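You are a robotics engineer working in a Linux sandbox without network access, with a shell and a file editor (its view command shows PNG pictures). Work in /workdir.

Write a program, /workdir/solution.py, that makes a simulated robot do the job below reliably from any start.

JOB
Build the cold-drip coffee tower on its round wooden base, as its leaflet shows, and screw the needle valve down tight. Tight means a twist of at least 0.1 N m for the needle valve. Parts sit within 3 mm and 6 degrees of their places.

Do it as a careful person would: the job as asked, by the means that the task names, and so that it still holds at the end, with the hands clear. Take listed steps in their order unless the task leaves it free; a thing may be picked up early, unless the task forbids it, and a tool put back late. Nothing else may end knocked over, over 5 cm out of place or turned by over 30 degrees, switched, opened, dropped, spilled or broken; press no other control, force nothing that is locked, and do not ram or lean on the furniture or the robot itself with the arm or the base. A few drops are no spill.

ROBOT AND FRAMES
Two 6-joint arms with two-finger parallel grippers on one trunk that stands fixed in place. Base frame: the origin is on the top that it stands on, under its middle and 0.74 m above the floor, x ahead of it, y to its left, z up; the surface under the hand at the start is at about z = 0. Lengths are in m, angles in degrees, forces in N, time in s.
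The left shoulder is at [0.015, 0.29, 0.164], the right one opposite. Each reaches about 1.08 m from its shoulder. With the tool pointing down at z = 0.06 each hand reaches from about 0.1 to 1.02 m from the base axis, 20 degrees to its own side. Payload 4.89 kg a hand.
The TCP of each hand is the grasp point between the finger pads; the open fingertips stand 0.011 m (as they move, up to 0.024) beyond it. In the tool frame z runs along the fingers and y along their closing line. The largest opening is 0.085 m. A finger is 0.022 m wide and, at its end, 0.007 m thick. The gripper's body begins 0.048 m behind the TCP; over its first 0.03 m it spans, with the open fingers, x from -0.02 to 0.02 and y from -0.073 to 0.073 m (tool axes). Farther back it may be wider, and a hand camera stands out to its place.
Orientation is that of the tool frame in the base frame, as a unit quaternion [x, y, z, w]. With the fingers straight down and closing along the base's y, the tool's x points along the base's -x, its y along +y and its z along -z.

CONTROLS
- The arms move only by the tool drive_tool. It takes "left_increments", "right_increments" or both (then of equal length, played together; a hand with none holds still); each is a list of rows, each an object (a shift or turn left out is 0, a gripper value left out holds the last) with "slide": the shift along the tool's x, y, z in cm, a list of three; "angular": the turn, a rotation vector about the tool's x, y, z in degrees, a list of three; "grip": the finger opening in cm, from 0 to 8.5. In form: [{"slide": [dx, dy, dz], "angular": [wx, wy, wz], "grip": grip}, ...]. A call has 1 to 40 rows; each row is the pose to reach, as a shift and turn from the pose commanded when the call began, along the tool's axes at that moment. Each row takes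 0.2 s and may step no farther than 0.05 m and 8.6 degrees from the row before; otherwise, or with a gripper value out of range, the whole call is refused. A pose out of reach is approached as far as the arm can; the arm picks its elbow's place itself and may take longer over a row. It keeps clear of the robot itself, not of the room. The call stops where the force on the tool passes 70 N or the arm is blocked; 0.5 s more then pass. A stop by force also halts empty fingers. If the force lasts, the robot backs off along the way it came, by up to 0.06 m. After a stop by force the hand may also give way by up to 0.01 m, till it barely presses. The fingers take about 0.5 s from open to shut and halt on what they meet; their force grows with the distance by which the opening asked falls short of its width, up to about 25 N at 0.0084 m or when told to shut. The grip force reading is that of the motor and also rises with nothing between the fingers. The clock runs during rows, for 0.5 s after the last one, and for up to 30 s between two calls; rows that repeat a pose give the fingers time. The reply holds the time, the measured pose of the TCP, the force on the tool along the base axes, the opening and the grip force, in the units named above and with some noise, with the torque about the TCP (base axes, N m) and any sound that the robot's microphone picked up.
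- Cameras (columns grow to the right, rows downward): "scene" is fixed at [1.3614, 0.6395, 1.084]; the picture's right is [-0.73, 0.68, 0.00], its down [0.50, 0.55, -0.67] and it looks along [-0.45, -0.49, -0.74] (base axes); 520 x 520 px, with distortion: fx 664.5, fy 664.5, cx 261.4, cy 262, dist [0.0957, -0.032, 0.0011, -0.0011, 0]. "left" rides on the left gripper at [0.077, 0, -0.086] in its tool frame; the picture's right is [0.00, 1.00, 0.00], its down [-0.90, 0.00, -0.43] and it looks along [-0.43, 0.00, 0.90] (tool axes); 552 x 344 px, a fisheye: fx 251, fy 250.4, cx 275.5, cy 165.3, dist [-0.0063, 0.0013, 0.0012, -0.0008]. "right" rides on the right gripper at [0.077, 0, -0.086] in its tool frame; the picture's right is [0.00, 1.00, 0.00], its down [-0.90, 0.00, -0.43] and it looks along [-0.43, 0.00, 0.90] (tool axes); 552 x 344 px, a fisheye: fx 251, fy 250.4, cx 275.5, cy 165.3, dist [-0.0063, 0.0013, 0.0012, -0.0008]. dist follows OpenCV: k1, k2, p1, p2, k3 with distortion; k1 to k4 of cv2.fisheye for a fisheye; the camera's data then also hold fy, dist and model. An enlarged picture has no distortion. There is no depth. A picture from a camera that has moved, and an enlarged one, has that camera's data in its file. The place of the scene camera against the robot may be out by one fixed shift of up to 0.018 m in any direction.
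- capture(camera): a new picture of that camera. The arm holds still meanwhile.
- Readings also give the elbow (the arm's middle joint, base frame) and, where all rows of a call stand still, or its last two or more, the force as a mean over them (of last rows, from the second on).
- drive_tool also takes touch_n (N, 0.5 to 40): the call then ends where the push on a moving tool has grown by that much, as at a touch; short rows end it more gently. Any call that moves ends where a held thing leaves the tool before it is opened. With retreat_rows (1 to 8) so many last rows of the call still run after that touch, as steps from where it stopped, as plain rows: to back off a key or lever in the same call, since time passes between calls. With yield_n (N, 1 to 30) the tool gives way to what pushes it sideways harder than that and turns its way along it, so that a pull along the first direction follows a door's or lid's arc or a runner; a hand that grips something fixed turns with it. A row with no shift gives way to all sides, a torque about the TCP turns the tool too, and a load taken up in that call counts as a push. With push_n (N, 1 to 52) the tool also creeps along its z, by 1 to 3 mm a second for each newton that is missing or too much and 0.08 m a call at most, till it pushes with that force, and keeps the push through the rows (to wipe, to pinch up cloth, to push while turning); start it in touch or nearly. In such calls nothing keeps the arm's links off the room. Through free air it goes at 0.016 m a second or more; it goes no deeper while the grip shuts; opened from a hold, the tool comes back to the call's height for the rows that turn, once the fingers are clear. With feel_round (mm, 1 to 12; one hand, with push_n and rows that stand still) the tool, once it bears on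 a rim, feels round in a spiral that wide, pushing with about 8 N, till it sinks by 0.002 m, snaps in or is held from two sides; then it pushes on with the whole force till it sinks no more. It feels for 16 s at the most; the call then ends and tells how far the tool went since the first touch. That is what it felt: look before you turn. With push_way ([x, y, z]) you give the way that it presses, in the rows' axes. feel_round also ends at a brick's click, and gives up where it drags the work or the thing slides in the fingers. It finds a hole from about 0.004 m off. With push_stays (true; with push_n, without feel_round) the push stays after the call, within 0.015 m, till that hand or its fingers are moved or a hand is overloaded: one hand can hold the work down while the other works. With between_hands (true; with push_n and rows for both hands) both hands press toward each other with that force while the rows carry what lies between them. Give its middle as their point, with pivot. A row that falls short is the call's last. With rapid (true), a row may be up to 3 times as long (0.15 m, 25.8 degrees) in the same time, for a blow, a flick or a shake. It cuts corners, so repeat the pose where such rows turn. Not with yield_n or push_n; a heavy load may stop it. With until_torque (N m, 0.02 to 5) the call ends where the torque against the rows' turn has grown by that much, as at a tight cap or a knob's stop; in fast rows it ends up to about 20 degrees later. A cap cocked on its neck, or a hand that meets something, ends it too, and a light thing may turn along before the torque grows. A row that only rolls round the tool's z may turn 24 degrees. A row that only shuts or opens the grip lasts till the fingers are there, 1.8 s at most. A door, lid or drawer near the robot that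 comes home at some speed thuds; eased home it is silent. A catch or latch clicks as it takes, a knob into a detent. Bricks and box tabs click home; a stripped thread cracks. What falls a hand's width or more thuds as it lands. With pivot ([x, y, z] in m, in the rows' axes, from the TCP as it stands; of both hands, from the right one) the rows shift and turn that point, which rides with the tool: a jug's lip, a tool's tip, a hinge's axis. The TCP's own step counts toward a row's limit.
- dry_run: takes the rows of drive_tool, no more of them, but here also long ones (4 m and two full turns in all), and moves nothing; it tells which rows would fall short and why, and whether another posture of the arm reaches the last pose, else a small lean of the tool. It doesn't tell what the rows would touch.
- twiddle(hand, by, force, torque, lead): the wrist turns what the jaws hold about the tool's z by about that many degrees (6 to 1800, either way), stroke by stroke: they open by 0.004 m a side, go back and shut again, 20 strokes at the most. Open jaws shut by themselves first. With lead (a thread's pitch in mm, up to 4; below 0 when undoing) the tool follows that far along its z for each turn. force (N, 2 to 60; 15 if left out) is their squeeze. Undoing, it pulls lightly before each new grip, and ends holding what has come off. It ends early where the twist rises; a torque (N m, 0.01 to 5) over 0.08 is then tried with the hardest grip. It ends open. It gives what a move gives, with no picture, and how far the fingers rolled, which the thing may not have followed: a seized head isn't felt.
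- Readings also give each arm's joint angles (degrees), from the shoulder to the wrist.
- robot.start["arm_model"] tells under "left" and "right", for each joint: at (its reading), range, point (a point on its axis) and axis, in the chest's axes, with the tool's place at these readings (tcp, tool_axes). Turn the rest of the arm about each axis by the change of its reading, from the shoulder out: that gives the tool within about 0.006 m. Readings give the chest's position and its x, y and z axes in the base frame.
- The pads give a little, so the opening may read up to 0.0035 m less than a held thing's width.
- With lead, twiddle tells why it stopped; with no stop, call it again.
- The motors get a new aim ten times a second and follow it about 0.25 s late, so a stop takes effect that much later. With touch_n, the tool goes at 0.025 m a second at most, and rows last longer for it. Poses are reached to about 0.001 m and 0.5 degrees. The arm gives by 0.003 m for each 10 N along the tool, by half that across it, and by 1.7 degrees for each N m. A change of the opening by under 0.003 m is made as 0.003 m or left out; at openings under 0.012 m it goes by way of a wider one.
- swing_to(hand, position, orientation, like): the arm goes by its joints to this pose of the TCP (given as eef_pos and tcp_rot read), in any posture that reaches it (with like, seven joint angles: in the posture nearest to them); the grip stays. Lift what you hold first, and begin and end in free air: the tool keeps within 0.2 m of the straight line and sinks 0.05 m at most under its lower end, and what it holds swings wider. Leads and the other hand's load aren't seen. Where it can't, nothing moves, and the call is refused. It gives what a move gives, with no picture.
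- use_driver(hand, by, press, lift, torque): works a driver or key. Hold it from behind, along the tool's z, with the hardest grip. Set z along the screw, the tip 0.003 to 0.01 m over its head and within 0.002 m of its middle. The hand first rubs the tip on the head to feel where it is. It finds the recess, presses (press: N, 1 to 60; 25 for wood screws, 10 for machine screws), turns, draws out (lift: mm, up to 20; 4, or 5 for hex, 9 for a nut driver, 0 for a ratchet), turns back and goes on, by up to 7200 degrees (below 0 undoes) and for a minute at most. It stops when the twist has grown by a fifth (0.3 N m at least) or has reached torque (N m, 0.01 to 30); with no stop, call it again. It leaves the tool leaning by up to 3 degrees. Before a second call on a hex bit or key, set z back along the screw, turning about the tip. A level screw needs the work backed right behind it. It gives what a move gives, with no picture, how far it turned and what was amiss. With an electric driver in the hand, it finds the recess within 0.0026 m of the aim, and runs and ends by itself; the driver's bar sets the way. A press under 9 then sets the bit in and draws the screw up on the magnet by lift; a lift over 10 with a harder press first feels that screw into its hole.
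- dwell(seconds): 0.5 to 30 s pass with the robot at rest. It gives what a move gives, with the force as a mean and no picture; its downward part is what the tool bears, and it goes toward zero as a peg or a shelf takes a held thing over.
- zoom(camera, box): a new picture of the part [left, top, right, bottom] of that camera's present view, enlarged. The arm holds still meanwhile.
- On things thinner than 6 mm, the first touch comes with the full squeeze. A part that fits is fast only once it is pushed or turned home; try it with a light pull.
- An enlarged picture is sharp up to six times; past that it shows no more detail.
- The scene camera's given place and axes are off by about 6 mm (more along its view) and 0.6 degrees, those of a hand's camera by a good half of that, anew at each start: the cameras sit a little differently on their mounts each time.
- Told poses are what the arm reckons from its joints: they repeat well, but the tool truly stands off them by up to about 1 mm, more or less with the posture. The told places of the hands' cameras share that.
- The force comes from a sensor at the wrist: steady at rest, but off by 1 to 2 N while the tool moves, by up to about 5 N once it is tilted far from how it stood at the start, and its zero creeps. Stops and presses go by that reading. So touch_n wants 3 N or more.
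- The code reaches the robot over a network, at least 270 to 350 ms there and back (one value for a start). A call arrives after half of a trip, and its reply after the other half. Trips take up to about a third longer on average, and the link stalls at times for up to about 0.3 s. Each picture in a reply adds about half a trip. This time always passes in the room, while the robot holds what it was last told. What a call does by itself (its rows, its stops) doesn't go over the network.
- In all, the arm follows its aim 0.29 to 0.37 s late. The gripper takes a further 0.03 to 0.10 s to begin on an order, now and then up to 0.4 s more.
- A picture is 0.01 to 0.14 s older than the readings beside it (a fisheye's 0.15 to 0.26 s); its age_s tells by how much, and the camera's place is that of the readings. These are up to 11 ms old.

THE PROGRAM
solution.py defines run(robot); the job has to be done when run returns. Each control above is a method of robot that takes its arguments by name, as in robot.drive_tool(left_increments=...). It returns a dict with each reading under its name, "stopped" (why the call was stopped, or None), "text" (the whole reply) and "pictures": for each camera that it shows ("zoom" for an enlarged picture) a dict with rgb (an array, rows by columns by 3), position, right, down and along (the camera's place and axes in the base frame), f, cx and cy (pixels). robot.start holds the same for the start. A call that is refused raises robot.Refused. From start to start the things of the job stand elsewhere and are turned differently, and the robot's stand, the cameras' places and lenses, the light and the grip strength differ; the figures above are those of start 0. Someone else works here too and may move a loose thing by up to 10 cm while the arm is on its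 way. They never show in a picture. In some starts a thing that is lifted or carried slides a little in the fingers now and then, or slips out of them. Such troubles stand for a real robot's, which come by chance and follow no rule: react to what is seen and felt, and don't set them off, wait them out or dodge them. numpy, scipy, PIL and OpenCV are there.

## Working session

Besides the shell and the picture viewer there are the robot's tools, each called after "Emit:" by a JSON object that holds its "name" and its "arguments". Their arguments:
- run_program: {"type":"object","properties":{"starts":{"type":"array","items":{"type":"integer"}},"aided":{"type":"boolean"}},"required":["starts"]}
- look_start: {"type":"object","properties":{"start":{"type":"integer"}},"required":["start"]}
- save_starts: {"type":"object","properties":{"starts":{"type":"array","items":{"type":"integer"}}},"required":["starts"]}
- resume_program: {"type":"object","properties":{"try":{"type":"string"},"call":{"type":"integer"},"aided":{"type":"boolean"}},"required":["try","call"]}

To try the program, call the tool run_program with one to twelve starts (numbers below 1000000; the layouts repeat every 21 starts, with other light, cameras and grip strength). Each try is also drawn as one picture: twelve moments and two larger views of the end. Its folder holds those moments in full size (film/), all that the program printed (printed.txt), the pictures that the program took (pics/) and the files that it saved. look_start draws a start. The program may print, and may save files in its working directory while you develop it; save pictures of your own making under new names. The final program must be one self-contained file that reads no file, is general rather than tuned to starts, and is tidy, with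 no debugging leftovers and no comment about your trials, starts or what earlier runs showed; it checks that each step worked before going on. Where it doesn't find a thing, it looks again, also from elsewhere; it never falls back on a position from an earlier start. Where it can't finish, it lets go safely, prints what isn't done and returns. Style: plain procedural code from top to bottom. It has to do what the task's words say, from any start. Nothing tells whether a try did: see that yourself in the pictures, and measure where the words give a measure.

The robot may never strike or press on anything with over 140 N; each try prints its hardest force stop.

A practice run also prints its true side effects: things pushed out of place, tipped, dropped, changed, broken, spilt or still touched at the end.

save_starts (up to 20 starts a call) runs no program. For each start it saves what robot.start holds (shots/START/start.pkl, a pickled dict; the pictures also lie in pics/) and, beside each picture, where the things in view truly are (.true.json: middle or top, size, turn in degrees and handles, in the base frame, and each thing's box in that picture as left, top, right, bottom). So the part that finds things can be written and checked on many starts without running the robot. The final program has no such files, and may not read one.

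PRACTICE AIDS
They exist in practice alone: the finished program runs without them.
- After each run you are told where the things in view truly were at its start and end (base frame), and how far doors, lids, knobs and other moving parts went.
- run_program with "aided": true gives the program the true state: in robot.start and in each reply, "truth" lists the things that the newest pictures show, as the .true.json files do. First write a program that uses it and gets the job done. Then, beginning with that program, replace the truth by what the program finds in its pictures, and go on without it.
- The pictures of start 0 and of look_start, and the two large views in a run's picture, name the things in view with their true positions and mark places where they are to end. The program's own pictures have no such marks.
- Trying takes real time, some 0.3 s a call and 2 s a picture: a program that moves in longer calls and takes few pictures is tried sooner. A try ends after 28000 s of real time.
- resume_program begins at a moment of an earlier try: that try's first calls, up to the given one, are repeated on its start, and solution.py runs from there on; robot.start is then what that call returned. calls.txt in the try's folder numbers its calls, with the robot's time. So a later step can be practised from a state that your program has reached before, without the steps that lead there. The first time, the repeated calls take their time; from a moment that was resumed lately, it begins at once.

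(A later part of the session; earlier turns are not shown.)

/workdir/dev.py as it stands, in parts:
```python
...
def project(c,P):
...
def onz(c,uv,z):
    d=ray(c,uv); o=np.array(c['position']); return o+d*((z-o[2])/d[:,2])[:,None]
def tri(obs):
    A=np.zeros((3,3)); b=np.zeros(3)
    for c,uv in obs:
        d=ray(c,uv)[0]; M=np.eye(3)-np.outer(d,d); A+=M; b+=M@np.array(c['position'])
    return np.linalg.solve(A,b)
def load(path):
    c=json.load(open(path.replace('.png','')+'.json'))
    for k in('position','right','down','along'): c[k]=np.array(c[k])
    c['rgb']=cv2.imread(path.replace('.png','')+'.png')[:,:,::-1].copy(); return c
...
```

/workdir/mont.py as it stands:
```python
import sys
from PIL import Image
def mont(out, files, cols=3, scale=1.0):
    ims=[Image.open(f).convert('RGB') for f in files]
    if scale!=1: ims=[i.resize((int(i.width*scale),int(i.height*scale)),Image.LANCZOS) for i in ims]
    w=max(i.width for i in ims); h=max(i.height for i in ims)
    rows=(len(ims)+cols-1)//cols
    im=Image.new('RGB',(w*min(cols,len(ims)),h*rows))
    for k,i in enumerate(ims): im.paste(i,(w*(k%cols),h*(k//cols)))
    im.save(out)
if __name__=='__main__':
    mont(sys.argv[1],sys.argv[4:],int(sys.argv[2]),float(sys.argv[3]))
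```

```bash
cd /workdir; ls runs; cut -c1-700 runs/004*/printed.txt; python3 mont.py tmp/a.png 4 1 $(ls runs/004*/pics/*.png | tail -n +4)
```

```text
002_start1
003_start1
004_start0
t=3.6 left p=[0.7201 0.1998 0.36  ] err [ 0.1 -0.2  0. ] mm [-0.08  0.24  0.16] F=[-0.5, -0.3, 0.0] M=[0.03, -0.07, 0.01] w=0.0853 gf=0.1 q=[7.3, 27.5, 0.0, 53.4, 80.7, 89.8, -82.6] stop=None extra=["left joints allow a turn about the tool's z of"]
1.1376144886016846 time: 3.6
left_eef_pos: [0.7201, 0.1998, 0.36]
left_tcp_rot: [0.706, 0.708, -0.002, -0.001]
left_contact_force: [-0.5, -0.3, 0.0]
left_moment: [0.03, -0.07, 0.01]
left_grip_width: 0.0853
left_gripper_force: 0.1
left_joint angles: [7.3, 27.5, 0.0, 53.4, 80.7, 89.8, -82.6]
left_elbow: [0.2539, 0.3879, 0.541]
right_eef_pos: [0.523, -0.343, 0.3119]
right_tcp_rot: [0.0, 1.0, 0.0, 0.0]
right_contact_force: [0.3, 0.0, 0.1]
right_moment: [0.0, 0.04, 0.0]
right_grip_width: 0.0853
right_gripper_force: 0.1
right_joint angles: [-7.1, -5.5, 0.0, 100.4, 94.9, 90.0, -7.2]
right_elbow: [0.0199, -0.4081, 0.5871]
left joints allow a turn about the tool's z of: [90.0, -250.0]
chest position: [-0.0, 0.0001, 0.1641]
chest axes: [[1.0, 0.0, 0.0], [0.0, 1.0, 0.0], [0.0, 0.0, 1.0]]
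t=7.3 right p=[ 0.7198 -0.3     0.3296] err [-0.2  0.  -0.4] mm [0.08 0.24 0.  ] F=[-0.2, 0.3, -0.2] M=[-0.07, -0.07, 0.0] w=0.0853 gf=0.0 q=[-1.3, 23.0, 0.0, 64.5, 87.4, 89.9, -91.2] stop=None extra=["right joints allow a turn about the tool's z of"]
2.251260280609131
taken
{'position': array([0.7199, 0.2779, 0.4462]), 'right': array([ 1.    ,  0.0071, -0.0024]), 'down': array([ 0.0075, -0.9023,  0.4311]), 'along': array([ 0.0008, -0.4311, -0.9023]), 'f': 251.0, 'cx': 275.5, 'cy': 165.3, 'fy': 250.4, 'dist': array([-0.0063,  0.0013,  0.0012, -0.0008]), 'model': 'fisheye', 'age_s': 0.187}
[{'name': 'tower base', 'centre': [0.797, -0.027, 0.01], 'size': [0.14, 0.14, 0.02], 'yaw': 4.0, 'tilt': 0, 'foot_top_z': [0.0, 0.02]}, {'name': 'tower post', 'centre': [0.733, -0.193, 0.07], 'size': [0.015, 0.015, 0.114], 'yaw': 90.0, 'tilt': 0, 'foot_top_z': [0.013, 0.127]}, {'name': 'tower post', 'centre': [0.687, -0.319, 0.07], 'size': [0.015, 0.015, 0.114], 'yaw': 90.0, 'tilt': 0, 'foot_top_z': [0.013, 0.127]}, {'name': 'tower post', 'centre': [0.687, -0.277, 0.07], 'size': [0.015, 0.015, 0.114], 'yaw': 90.0, 'tilt': 0, 'foot_top_z': [0.013, 0.127]}, {'name': 'tower post', 'centre': [0.687, -0.235, 0.07], 'size': [0.015, 0.015, 0.114], 'yaw': 90.0, 'tilt': 0, 'foot_top_z': [0.013, 0.127
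3.4354567527770996
2.43 times; it has an f, cx and cy of its own (552, 552, 3)
{'position': array([0.7199, 0.2779, 0.4461]), 'right': array([ 1.    ,  0.007 , -0.0025]), 'down': array([ 0.0075, -0.9023,  0.431 ]), 'along': array([ 0.0008, -0.431 , -0.9023]), 'f': 610.9, 'cx': 274.2, 'cy': 255.1, 'age_s': 0.196}
[{'name': 'tower base', 'centre': [0.797, -0.027, 0.01], 'size': [0.14, 0.14, 0.02], 'yaw': 4.0, 'tilt': 0, 'foot_top_z': [0.0, 0.02]}, {'name': 'tower post', 'centre': [0.733, -0.193, 0.07], 'size': [0.015, 0.015, 0.114], 'yaw': 90.0, 'tilt': 0, 'foot_top_z': [0.013, 0.127]}, {'name': 'tower post', 'centre': [0.687, -0.319, 0.07], 'size': [0.015, 0.015, 0.114], 'yaw': 90.0, 'tilt': 0, 'foot_top_z': [0.013, 0.127]}, {'name': 'tower post', 'centre': [0.687, -0.277, 0.07], 'size': [0.015, 0.015, 0.114], 'yaw': 90.0, 'tilt': 0, 'foot_top_z': [0.013, 0.127]}, {'name': 'tower post', 'centre': [0.687, -0.235, 0.07], 'size': [0.015, 0.015, 0.114], 'yaw': 90.0, 'tilt': 0, 'foot_top_z': [0.013, 0.127
1.77 times; it has an f, cx and cy of its own (552, 552, 3)
{'position': array([0.7199, 0.2779, 0.4462]), 'right': array([ 1.    ,  0.007 , -0.0024]), 'down': array([ 0.0075, -0.9023,  0.431 ]), 'along': array([ 0.0008, -0.431 , -0.9023]), 'f': 445.0, 'cx': 772.8, 'cy': 260.2, 'age_s': 0.185}
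[{'name': 'tower base', 'centre': [0.797, -0.027, 0.01], 'size': [0.14, 0.14, 0.02], 'yaw': 4.0, 'tilt': 0, 'foot_top_z': [0.0, 0.02]}, {'name': 'tower post', 'centre': [0.733, -0.193, 0.07], 'size': [0.015, 0.015, 0.114], 'yaw': 90.0, 'tilt': 0, 'foot_top_z': [0.013, 0.127]}, {'name': 'tower post', 'centre': [0.687, -0.319, 0.07], 'size': [0.015, 0.015, 0.114], 'yaw': 90.0, 'tilt': 0, 'foot_top_z': [0.013, 0.127]}, {'name': 'tower post', 'centre': [0.687, -0.277, 0.07], 'size': [0.015, 0.015, 0.114], 'yaw': 90.0, 'tilt': 0, 'foot_top_z': [0.013, 0.127]}, {'name': 'tower post', 'centre': [0.687, -0.235, 0.07], 'size': [0.015, 0.015, 0.114], 'yaw': 90.0, 'tilt': 0, 'foot_top_z': [0.013, 0.127
0.80 times; it has an f, cx and cy of its own (552, 552, 3)
{'position': array([0.7199, 0.2779, 0.4462]), 'right': array([ 1.    ,  0.007 , -0.0024]), 'down': array([ 0.0075, -0.9023,  0.431 ]), 'along': array([ 0.0008, -0.431 , -0.9023]), 'f': 200.4, 'cx': 274.6, 'cy': 261.0, 'age_s': 0.197}
[{'name': 'tower base', 'centre': [0.797, -0.027, 0.01], 'size': [0.14, 0.14, 0.02], 'yaw': 4.0, 'tilt': 0, 'foot_top_z': [0.0, 0.02]}, {'name': 'tower post', 'centre': [0.733, -0.193, 0.07], 'size': [0.015, 0.015, 0.114], 'yaw': 90.0, 'tilt': 0, 'foot_top_z': [0.013, 0.127]}, {'name': 'tower post', 'centre': [0.687, -0.319, 0.07], 'size': [0.015, 0.015, 0.114], 'yaw': 90.0, 'tilt': 0, 'foot_top_z': [0.013, 0.127]}, {'name': 'tower post', 'centre': [0.687, -0.277, 0.07], 'size': [0.015, 0.015, 0.114], 'yaw': 90.0, 'tilt': 0, 'foot_top_z': [0.013, 0.127]}, {'name': 'tower post', 'centre': [0.687, -0.235, 0.07], 'size': [0.015, 0.015, 0.114], 'yaw': 90.0, 'tilt': 0, 'foot_top_z': [0.013, 0.127
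taken
{'position': array([ 0.7195, -0.3777,  0.4165]), 'right': array([-1.    ,  0.0007,  0.0009]), 'down': array([0.0011, 0.9014, 0.4329]), 'along': array([-0.0006,  0.4329, -0.9015]), 'f': 251.0, 'cx': 275.5, 'cy': 165.3, 'fy': 250.4, 'dist': array([-0.0063,  0.0013,  0.0012, -0.0008]), 'model': 'fisheye', 'age_s': 0.204}
[{'name': 'tower base', 'centre': [0.797, -0.027, 0.01], 'size': [0.14, 0.14, 0.02], 'yaw': 4.0, 'tilt': 0, 'foot_top_z': [0.0, 0.02]}, {'name': 'tower post', 'centre': [0.733, -0.193, 0.07], 'size': [0.015, 0.015, 0.114], 'yaw': 90.0, 'tilt': 0, 'foot_top_z': [0.013, 0.127]}, {'name': 'tower post', 'centre': [0.687, -0.319, 0.07], 'size': [0.015, 0.015, 0.114], 'yaw': 90.0, 'tilt': 0, 'foot_top_z': [0.013, 0.127]}, {'name': 'tower post', 'centre': [0.687, -0.277, 0.07], 'size': [0.015, 0.015, 0.114], 'yaw': 90.0, 'tilt': 0, 'foot_top_z': [0.013, 0.127]}, {'name': 'tower post', 'centre': [0.687, -0.235, 0.07], 'size': [0.015, 0.015, 0.114], 'yaw': 90.0, 'tilt': 0, 'foot_top_z': [0.013, 0.127
6.10409951210022
2.43 times; it has an f, cx and cy of its own (552, 552, 3)
{'position': array([ 0.7195, -0.3777,  0.4165]), 'right': array([-1.    ,  0.0007,  0.0009]), 'down': array([0.0011, 0.9014, 0.4329]), 'along': array([-0.0006,  0.4329, -0.9015]), 'f': 610.9, 'cx': 274.2, 'cy': 255.1, 'age_s': 0.223}
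[{'name': 'tower base', 'centre': [0.797, -0.027, 0.01], 'size': [0.14, 0.14, 0.02], 'yaw': 4.0, 'tilt': 0, 'foot_top_z': [0.0, 0.02]}, {'name': 'tower post', 'centre': [0.733, -0.193, 0.07], 'size': [0.015, 0.015, 0.114], 'yaw': 90.0, 'tilt': 0, 'foot_top_z': [0.013, 0.127]}, {'name': 'tower post', 'centre': [0.687, -0.319, 0.07], 'size': [0.015, 0.015, 0.114], 'yaw': 90.0, 'tilt': 0, 'foot_top_z': [0.013, 0.127]}, {'name': 'tower post', 'centre': [0.687, -0.277, 0.07], 'size': [0.015, 0.015, 0.114], 'yaw': 90.0, 'tilt': 0, 'foot_top_z': [0.013, 0.127]}, {'name': 'tower post', 'centre': [0.687, -0.235, 0.07], 'size': [0.015, 0.015, 0.114], 'yaw': 90.0, 'tilt': 0, 'foot_top_z': [0.013, 0.127
1.77 times; it has an f, cx and cy of its own (552, 552, 3)
{'position': array([ 0.7195, -0.3777,  0.4165]), 'right': array([-1.    ,  0.0007,  0.0009]), 'down': array([0.0011, 0.9014, 0.4329]), 'along': array([-0.0006,  0.4329, -0.9015]), 'f': 445.0, 'cx': 772.8, 'cy': 260.2, 'age_s': 0.222}
[{'name': 'tower base', 'centre': [0.797, -0.027, 0.01], 'size': [0.14, 0.14, 0.02], 'yaw': 4.0, 'tilt': 0, 'foot_top_z': [0.0, 0.02]}, {'name': 'tower post', 'centre': [0.733, -0.193, 0.07], 'size': [0.015, 0.015, 0.114], 'yaw': 90.0, 'tilt': 0, 'foot_top_z': [0.013, 0.127]}, {'name': 'tower post', 'centre': [0.687, -0.319, 0.07], 'size': [0.015, 0.015, 0.114], 'yaw': 90.0, 'tilt': 0, 'foot_top_z': [0.013, 0.127]}, {'name': 'tower post', 'centre': [0.687, -0.277, 0.07], 'size': [0.015, 0.015, 0.114], 'yaw': 90.0, 'tilt': 0, 'foot_top_z': [0.013, 0.127]}, {'name': 'tower post', 'centre': [0.687, -0.235, 0.07], 'size': [0.015, 0.015, 0.114], 'yaw': 90.0, 'tilt': 0, 'foot_top_z': [0.013, 0.127
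0.80 times; it has an f, cx and cy of its own (552, 552, 3)
{'position': array([ 0.7195, -0.3777,  0.4165]), 'right': array([-1.    ,  0.0007,  0.0009]), 'down': array([0.0011, 0.9014, 0.4329]), 'along': array([-0.0006,  0.4329, -0.9015]), 'f': 200.4, 'cx': 274.6, 'cy': 261.0, 'age_s': 0.221}
[{'name': 'tower base', 'centre': [0.797, -0.027, 0.01], 'size': [0.14, 0.14, 0.02], 'yaw': 4.0, 'tilt': 0, 'foot_top_z': [0.0, 0.02]}, {'name': 'tower post', 'centre': [0.733, -0.193, 0.07], 'size': [0.015, 0.015, 0.114], 'yaw': 90.0, 'tilt': 0, 'foot_top_z': [0.013, 0.127]}, {'name': 'tower post', 'centre': [0.687, -0.319, 0.07], 'size': [0.015, 0.015, 0.114], 'yaw': 90.0, 'tilt': 0, 'foot_top_z': [0.013, 0.127]}, {'name': 'tower post', 'centre': [0.687, -0.277, 0.07], 'size': [0.015, 0.015, 0.114], 'yaw': 90.0, 'tilt': 0, 'foot_top_z': [0.013, 0.127]}, {'name': 'tower post', 'centre': [0.687, -0.235, 0.07], 'size': [0.015, 0.015, 0.114], 'yaw': 90.0, 'tilt': 0, 'foot_top_z': [0.013, 0.127
8.074682474136353
[{'name': 'tower base', 'centre': [0.797, -0.027, 0.01], 'size': [0.14, 0.14, 0.02], 'yaw': 4.0, 'tilt': 0, 'foot_top_z': [0.0, 0.02]}, {'name': 'tower post', 'centre': [0.733, -0.193, 0.07], 'size': [0.015, 0.015, 0.114], 'yaw': 90.0, 'tilt': 0, 'foot_top_z': [0.013, 0.127]}, {'name': 'tower post', 'centre': [0.687, -0.319, 0.07], 'size': [0.015, 0.015, 0.114], 'yaw': 90.0, 'tilt': 0, 'foot_top_z': [0.013, 0.127]}, {'name': 'tower post', 'centre': [0.687, -0.277, 0.07], 'size': [0.015, 0.015, 0.114], 'yaw': 90.0, 'tilt': 0, 'foot_top_z': [0.013, 0.127]}, {'name': 'tower post', 'centre': [0.687, -0.235, 0.07], 'size': [0.015, 0.015, 0.114], 'yaw': 90.0, 'tilt': 0, 'foot_top_z': [0.013, 0.127
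[{'name': 'tower base', 'centre': [0.797, -0.027, 0.01], 'size': [0.14, 0.14, 0.02], 'yaw': 4.0, 'tilt': 0, 'foot_top_z': [0.0, 0.02]}, {'name': 'tower post', 'centre': [0.733, -0.193, 0.07], 'size': [0.015, 0.015, 0.114], 'yaw': 90.0, 'tilt': 0, 'foot_top_z': [0.013, 0.127]}, {'name': 'tower post', 'centre': [0.687, -0.319, 0.07], 'size': [0.015, 0.015, 0.114], 'yaw': 90.0, 'tilt': 0, 'foot_top_z': [0.013, 0.127]}, {'name': 'tower post', 'centre': [0.687, -0.277, 0.07], 'size': [0.015, 0.015, 0.114], 'yaw': 90.0, 'tilt': 0, 'foot_top_z': [0.013, 0.127]}, {'name': 'tower post', 'centre': [0.687, -0.235, 0.07], 'size': [0.015, 0.015, 0.114], 'yaw': 90.0, 'tilt': 0, 'foot_top_z': [0.013, 0.127
[{'name': 'tower base', 'centre': [0.797, -0.027, 0.01], 'size': [0.14, 0.14, 0.02], 'yaw': 4.0, 'tilt': 0, 'foot_top_z': [0.0, 0.02]}, {'name': 'tower post', 'centre': [0.733, -0.193, 0.07], 'size': [0.015, 0.015, 0.114], 'yaw': 90.0, 'tilt': 0, 'foot_top_z': [0.013, 0.127]}, {'name': 'tower post', 'centre': [0.687, -0.319, 0.07], 'size': [0.015, 0.015, 0.114], 'yaw': 90.0, 'tilt': 0, 'foot_top_z': [0.013, 0.127]}, {'name': 'tower post', 'centre': [0.687, -0.277, 0.07], 'size': [0.015, 0.015, 0.114], 'yaw': 90.0, 'tilt': 0, 'foot_top_z': [0.013, 0.127]}, {'name': 'tower post', 'centre': [0.687, -0.235, 0.07], 'size': [0.015, 0.015, 0.114], 'yaw': 90.0, 'tilt': 0, 'foot_top_z': [0.013, 0.127
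9.604369401931763
```

View /workdir/tmp/a.png

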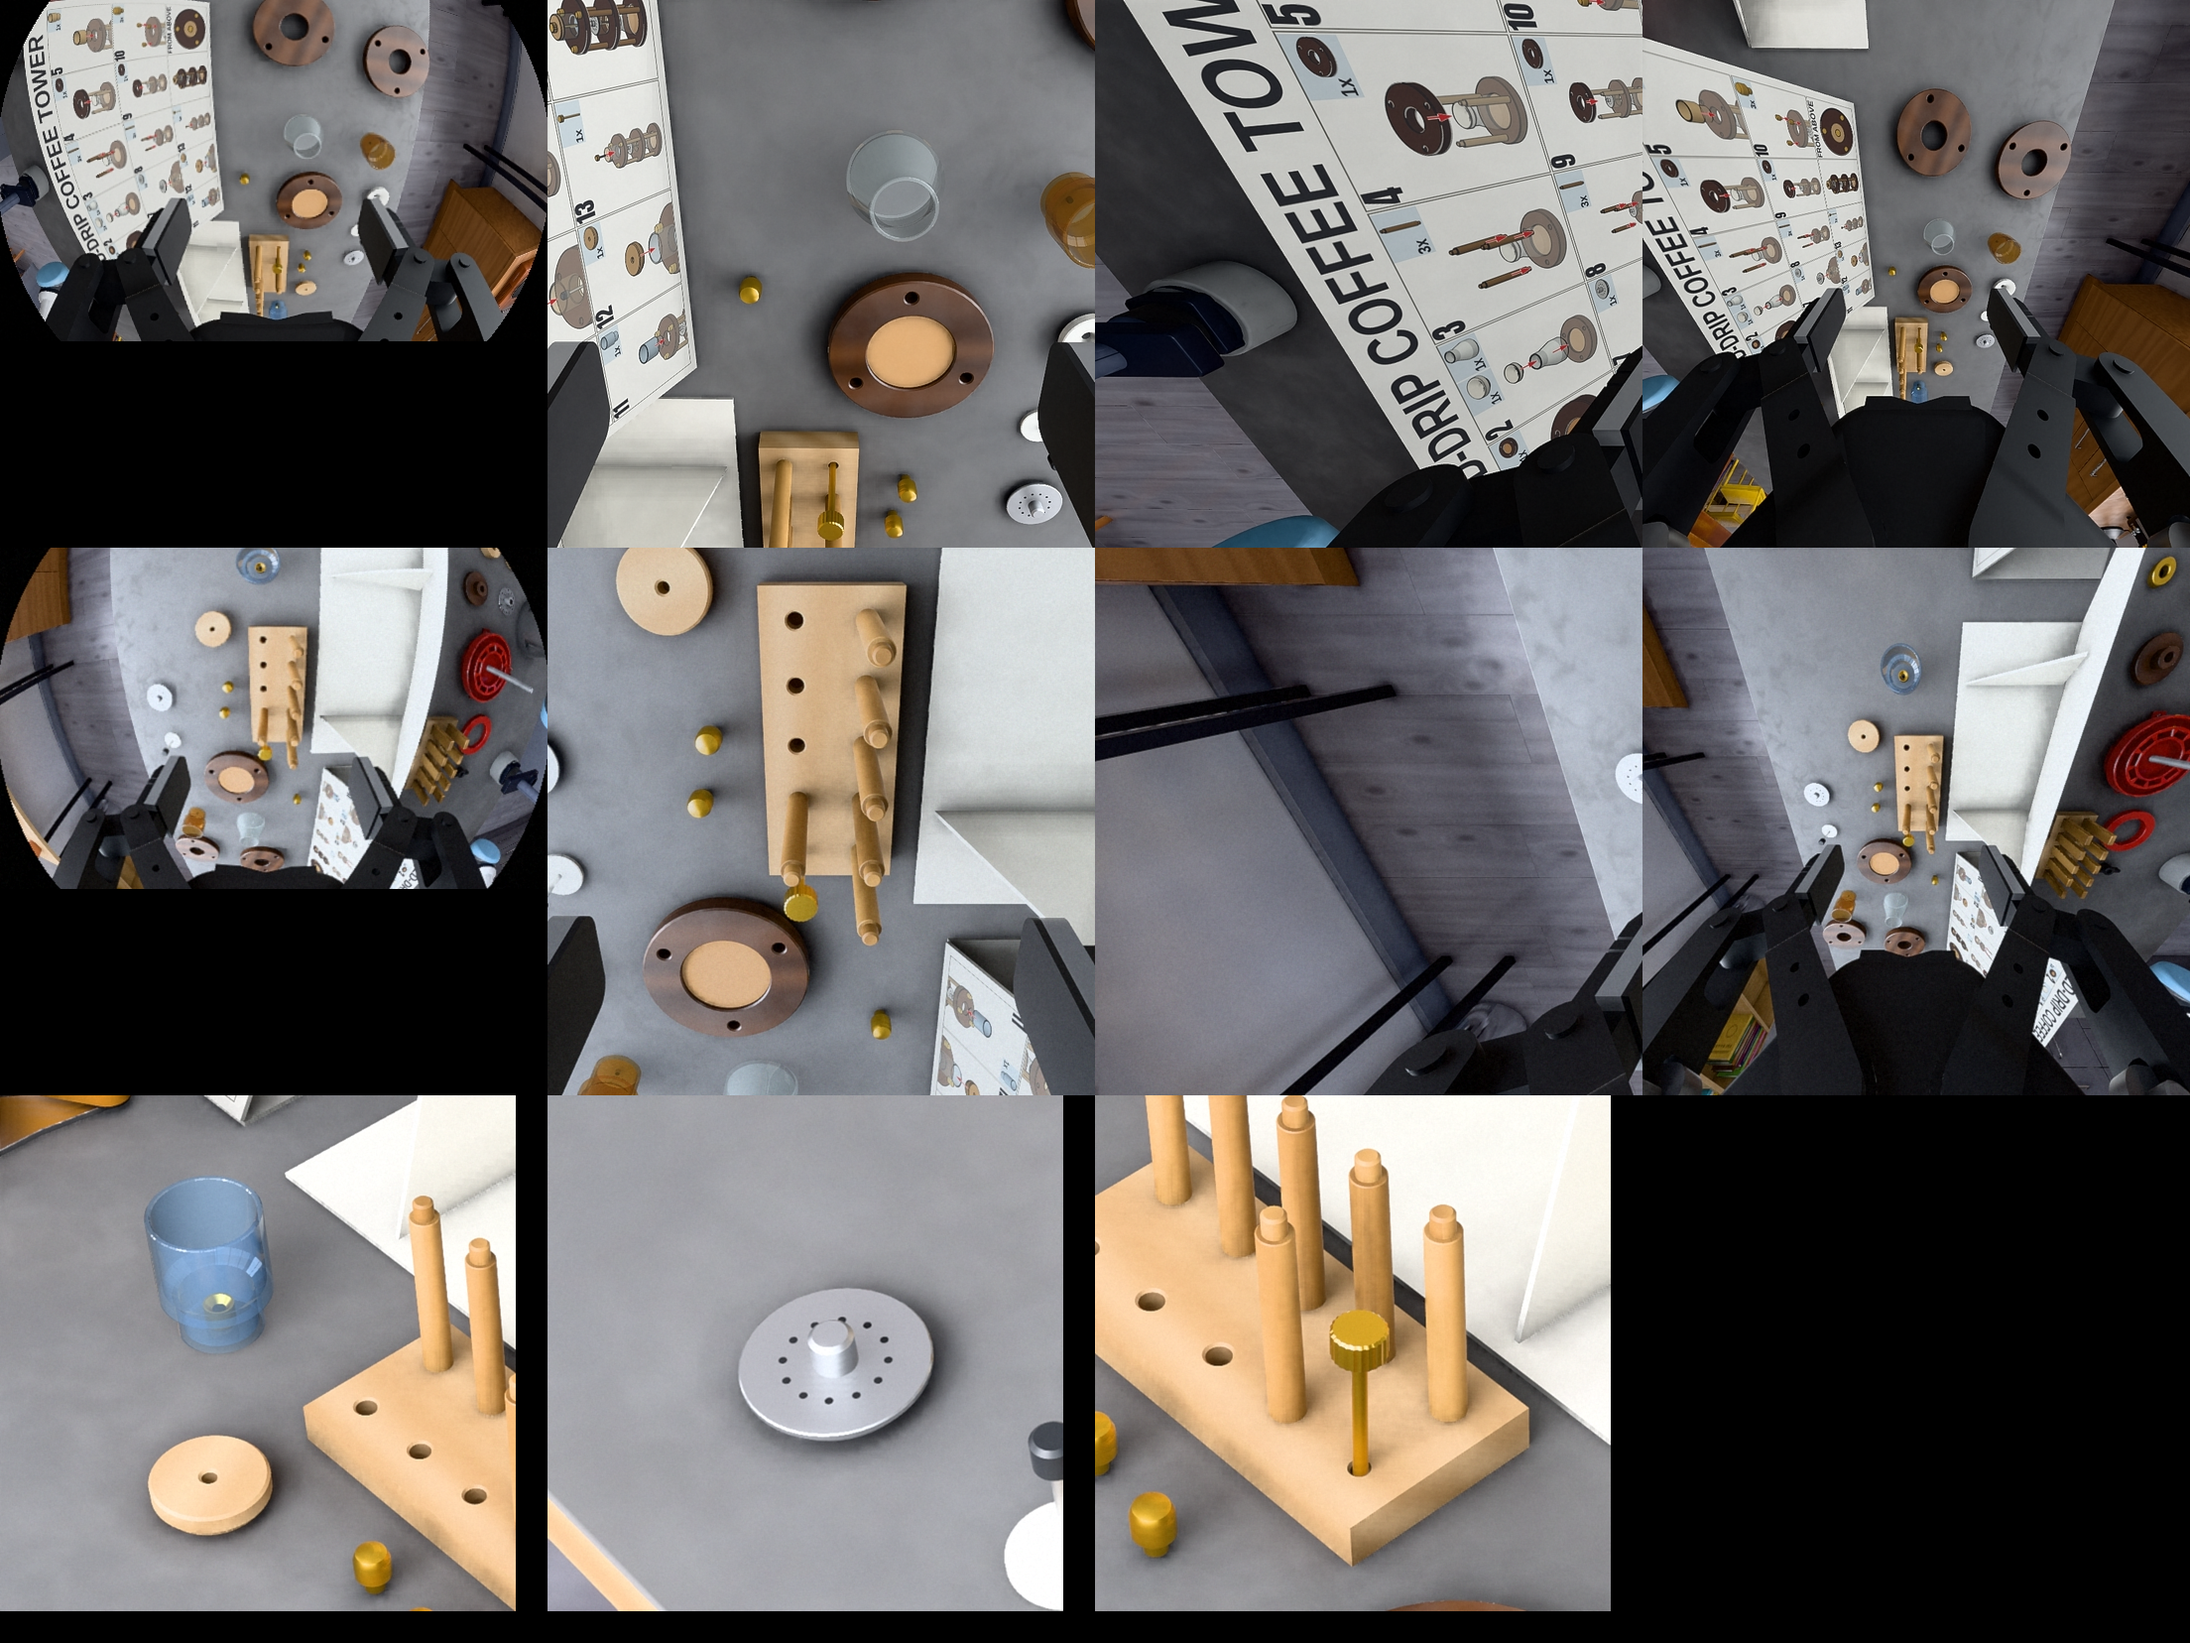

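```bash
cd /workdir; ls runs/004_start0/pics/*.png | xargs -n1 basename | tr '\n' ' '; cat > tmp/t1.py <<'E'
import sys; sys.path.insert(0,'/workdir')
from dev import *
def topview(c,z=0,x=(0.3,1.15),y=(-0.8,0.9),res=0.0015):
    X,Y=np.meshgrid(np.arange(x[1],x[0],-res),np.arange(y[1],y[0],-res),indexing='ij')
    uv=project(c,np.c_[X.ravel(),Y.ravel(),np.full(X.size,z)]).reshape(*X.shape,2).astype(np.float32)
    im=cv2.remap(c['rgb'],uv[...,0],uv[...,1],cv2.INTER_LINEAR)
    for gx in np.arange(0.3,1.15,0.1): cv2.line(im,(0,int((x[1]-gx)/res)),(8000,int((x[1]-gx)/res)),(255,0,255),1); cv2.putText(im,f'{gx:.1f}',(2,int((x[1]-gx)/res)-2),0,0.4,(255,255,0))
    for gy in np.arange(-0.7,0.9,0.1): cv2.line(im,(int((y[1]-gy)/res),0),(int((y[1]-gy)/res),8000),(255,0,255),1); cv2.putText(im,f'{gy:.1f}',(int((y[1]-gy)/res)+2,12),0,0.4,(255,255,0))
    return im
if __name__=='__main__':
    ims=[topview(load(f'shots/{s}/pics/000_scene')) for s in (0,1,5,13,9,15)]
    cv2.imwrite('tmp/a.png',np.vstack([np.hstack(ims[i:i+2]) for i in(0,2,4)])[:,:,::-1])
E
python3 tmp/t1.py; python3 mont.py tmp/b.png 2 2 shots/5/pics/000_scene.png shots/5/pics/000_left.png shots/5/pics/000_right.png
```

```text
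000_left.png 000_right.png 000_scene.png 004_left.png 005_zoom.png 006_zoom.png 007_zoom.png 008_right.png 009_zoom.png 010_zoom.png 011_zoom.png 012_zoom.png 013_zoom.png 014_zoom.png 
```

View /workdir/tmp/a.png

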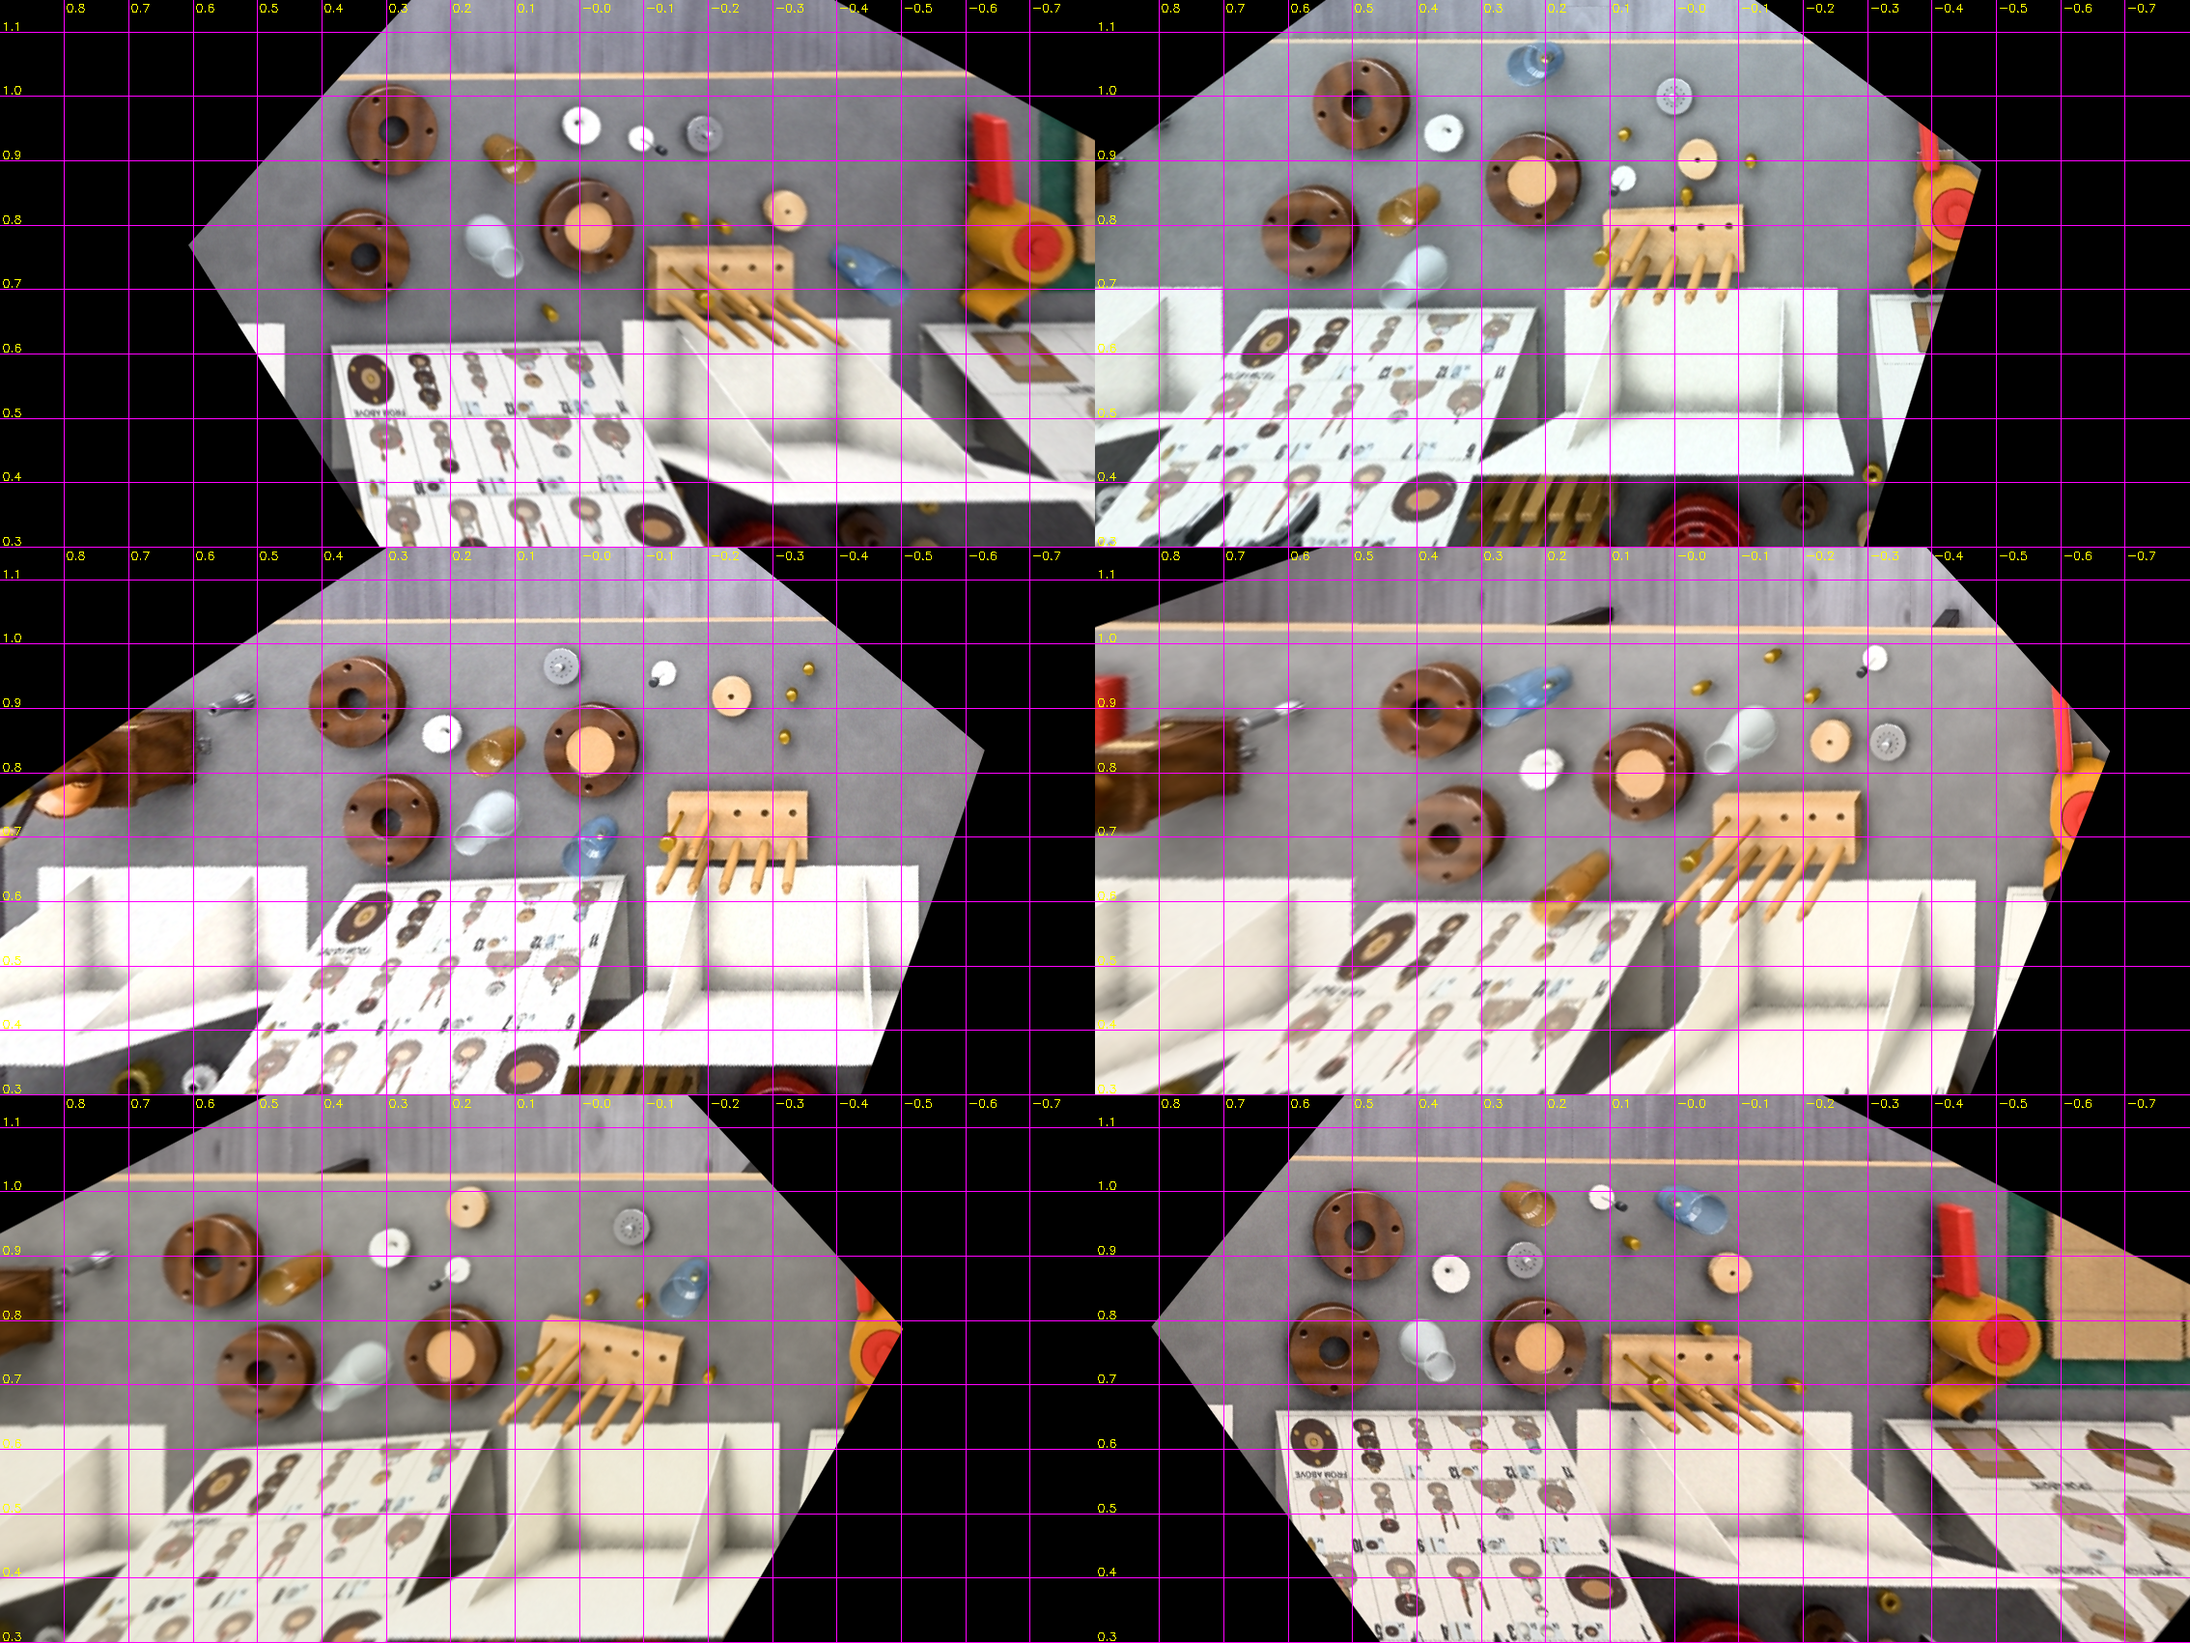

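View /workdir/tmp/b.png

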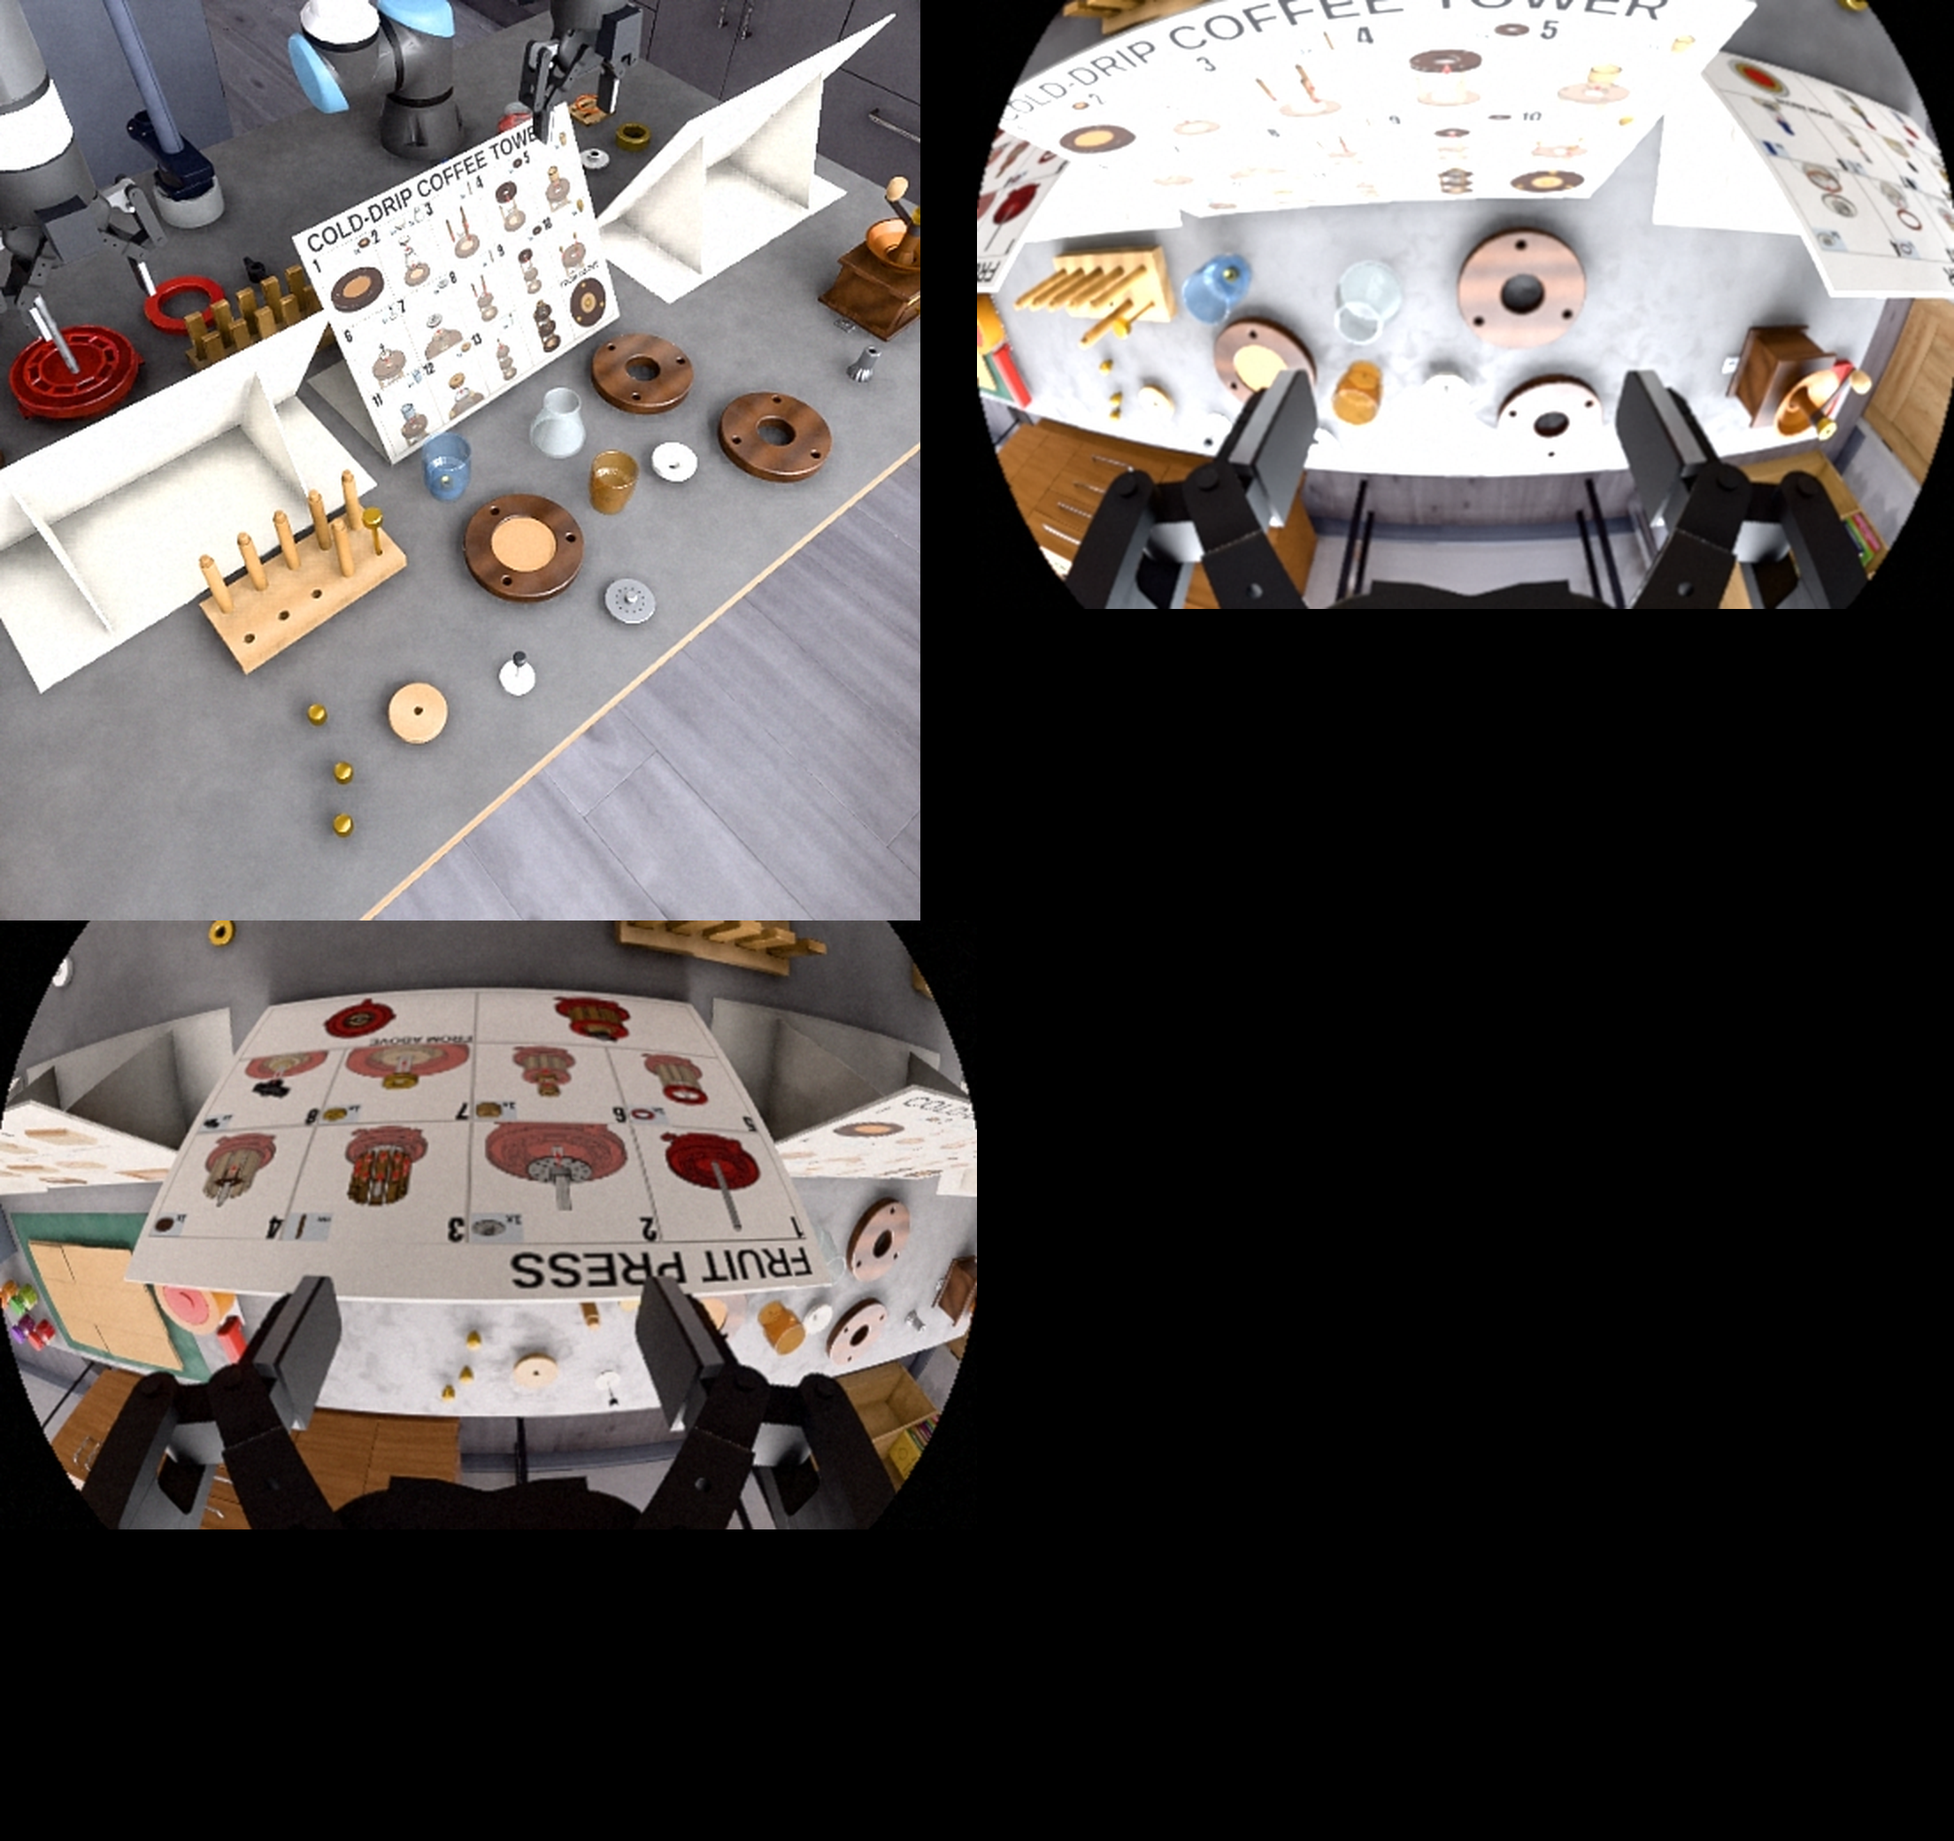

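```bash
cd /workdir; cat > tmp/t2.py <<'E'
import sys; sys.path.insert(0,'/workdir')
from dev import *
s,l,r=[load(f'shots/5/pics/000_{c}') for c in('scene','left','right')]
k=1.8008
f=lambda x,y:(x/k-.5,y/k-.5)
print('cold top-left',tri([(s,f(297,238)),(r,f(930,169))]))
print('cold top-right',tri([(s,f(578,107)),(l,f(791,3))]))
print('cold bottom',onz(s,[f(398,472),f(630,322)],0))
print('fruit top',tri([(r,f(845,371)),(l,f(14,296))]))
print('third top',tri([(s,f(700,122)),(l,f(868,301))]))
print('third plate',onz(s,[f(683,305),f(860,197),f(383,491),f(44,703)],0))
print('fruit bottom',onz(r,[f(272,88),f(703,87)],0))
E
python3 tmp/t2.py; python3 - <<'E'
import pickle,numpy as np
for s in (0,1,5,9,15,18):
    d=pickle.load(open(f'/workdir/shots/{s}/start.pkl','rb'))
    print(s,d['chest position'],d['arm_model']['left']['point'][0],d['arm_model']['right']['point'][0],d['arm_model']['left']['range']==d['arm_model']['right']['range'])
E
```

```text
cold top-left [ 0.4769 -0.0655  0.2614]
cold top-right [0.4544 0.3773 0.2359]
cold bottom [[ 0.6399 -0.0711  0.    ]
 [ 0.6279  0.3481  0.    ]]
fruit top [ 0.5942 -0.095   0.2718]
third top [0.6022 0.4401 0.2615]
third plate [[ 0.6508  0.433   0.    ]
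 [ 0.6532  0.8357  0.    ]
 [ 0.6523 -0.1026  0.    ]
 [ 0.6565 -0.5231  0.    ]]
fruit bottom [[ 0.4438 -0.515   0.    ]
 [ 0.4459 -0.0871  0.    ]]
0 [-0.0, 0.0001, 0.1641] [0.06, 0.42, 0.0] [0.06, -0.42, 0.0] True
1 [-0.0, 0.0, 0.164] [0.06, 0.42, 0.0] [0.06, -0.42, 0.0] True
5 [-0.0, -0.0001, 0.164] [0.06, 0.42, 0.0] [0.06, -0.42, 0.0] True
9 [-0.0002, 0.0001, 0.164] [0.06, 0.42, 0.0] [0.06, -0.42, 0.0] True
15 [-0.0, -0.0001, 0.1639] [0.06, 0.42, 0.0] [0.06, -0.42, 0.0] True
18 [-0.0001, 0.0002, 0.1639] [0.06, 0.42, 0.0] [0.06, -0.42, 0.0] True
```

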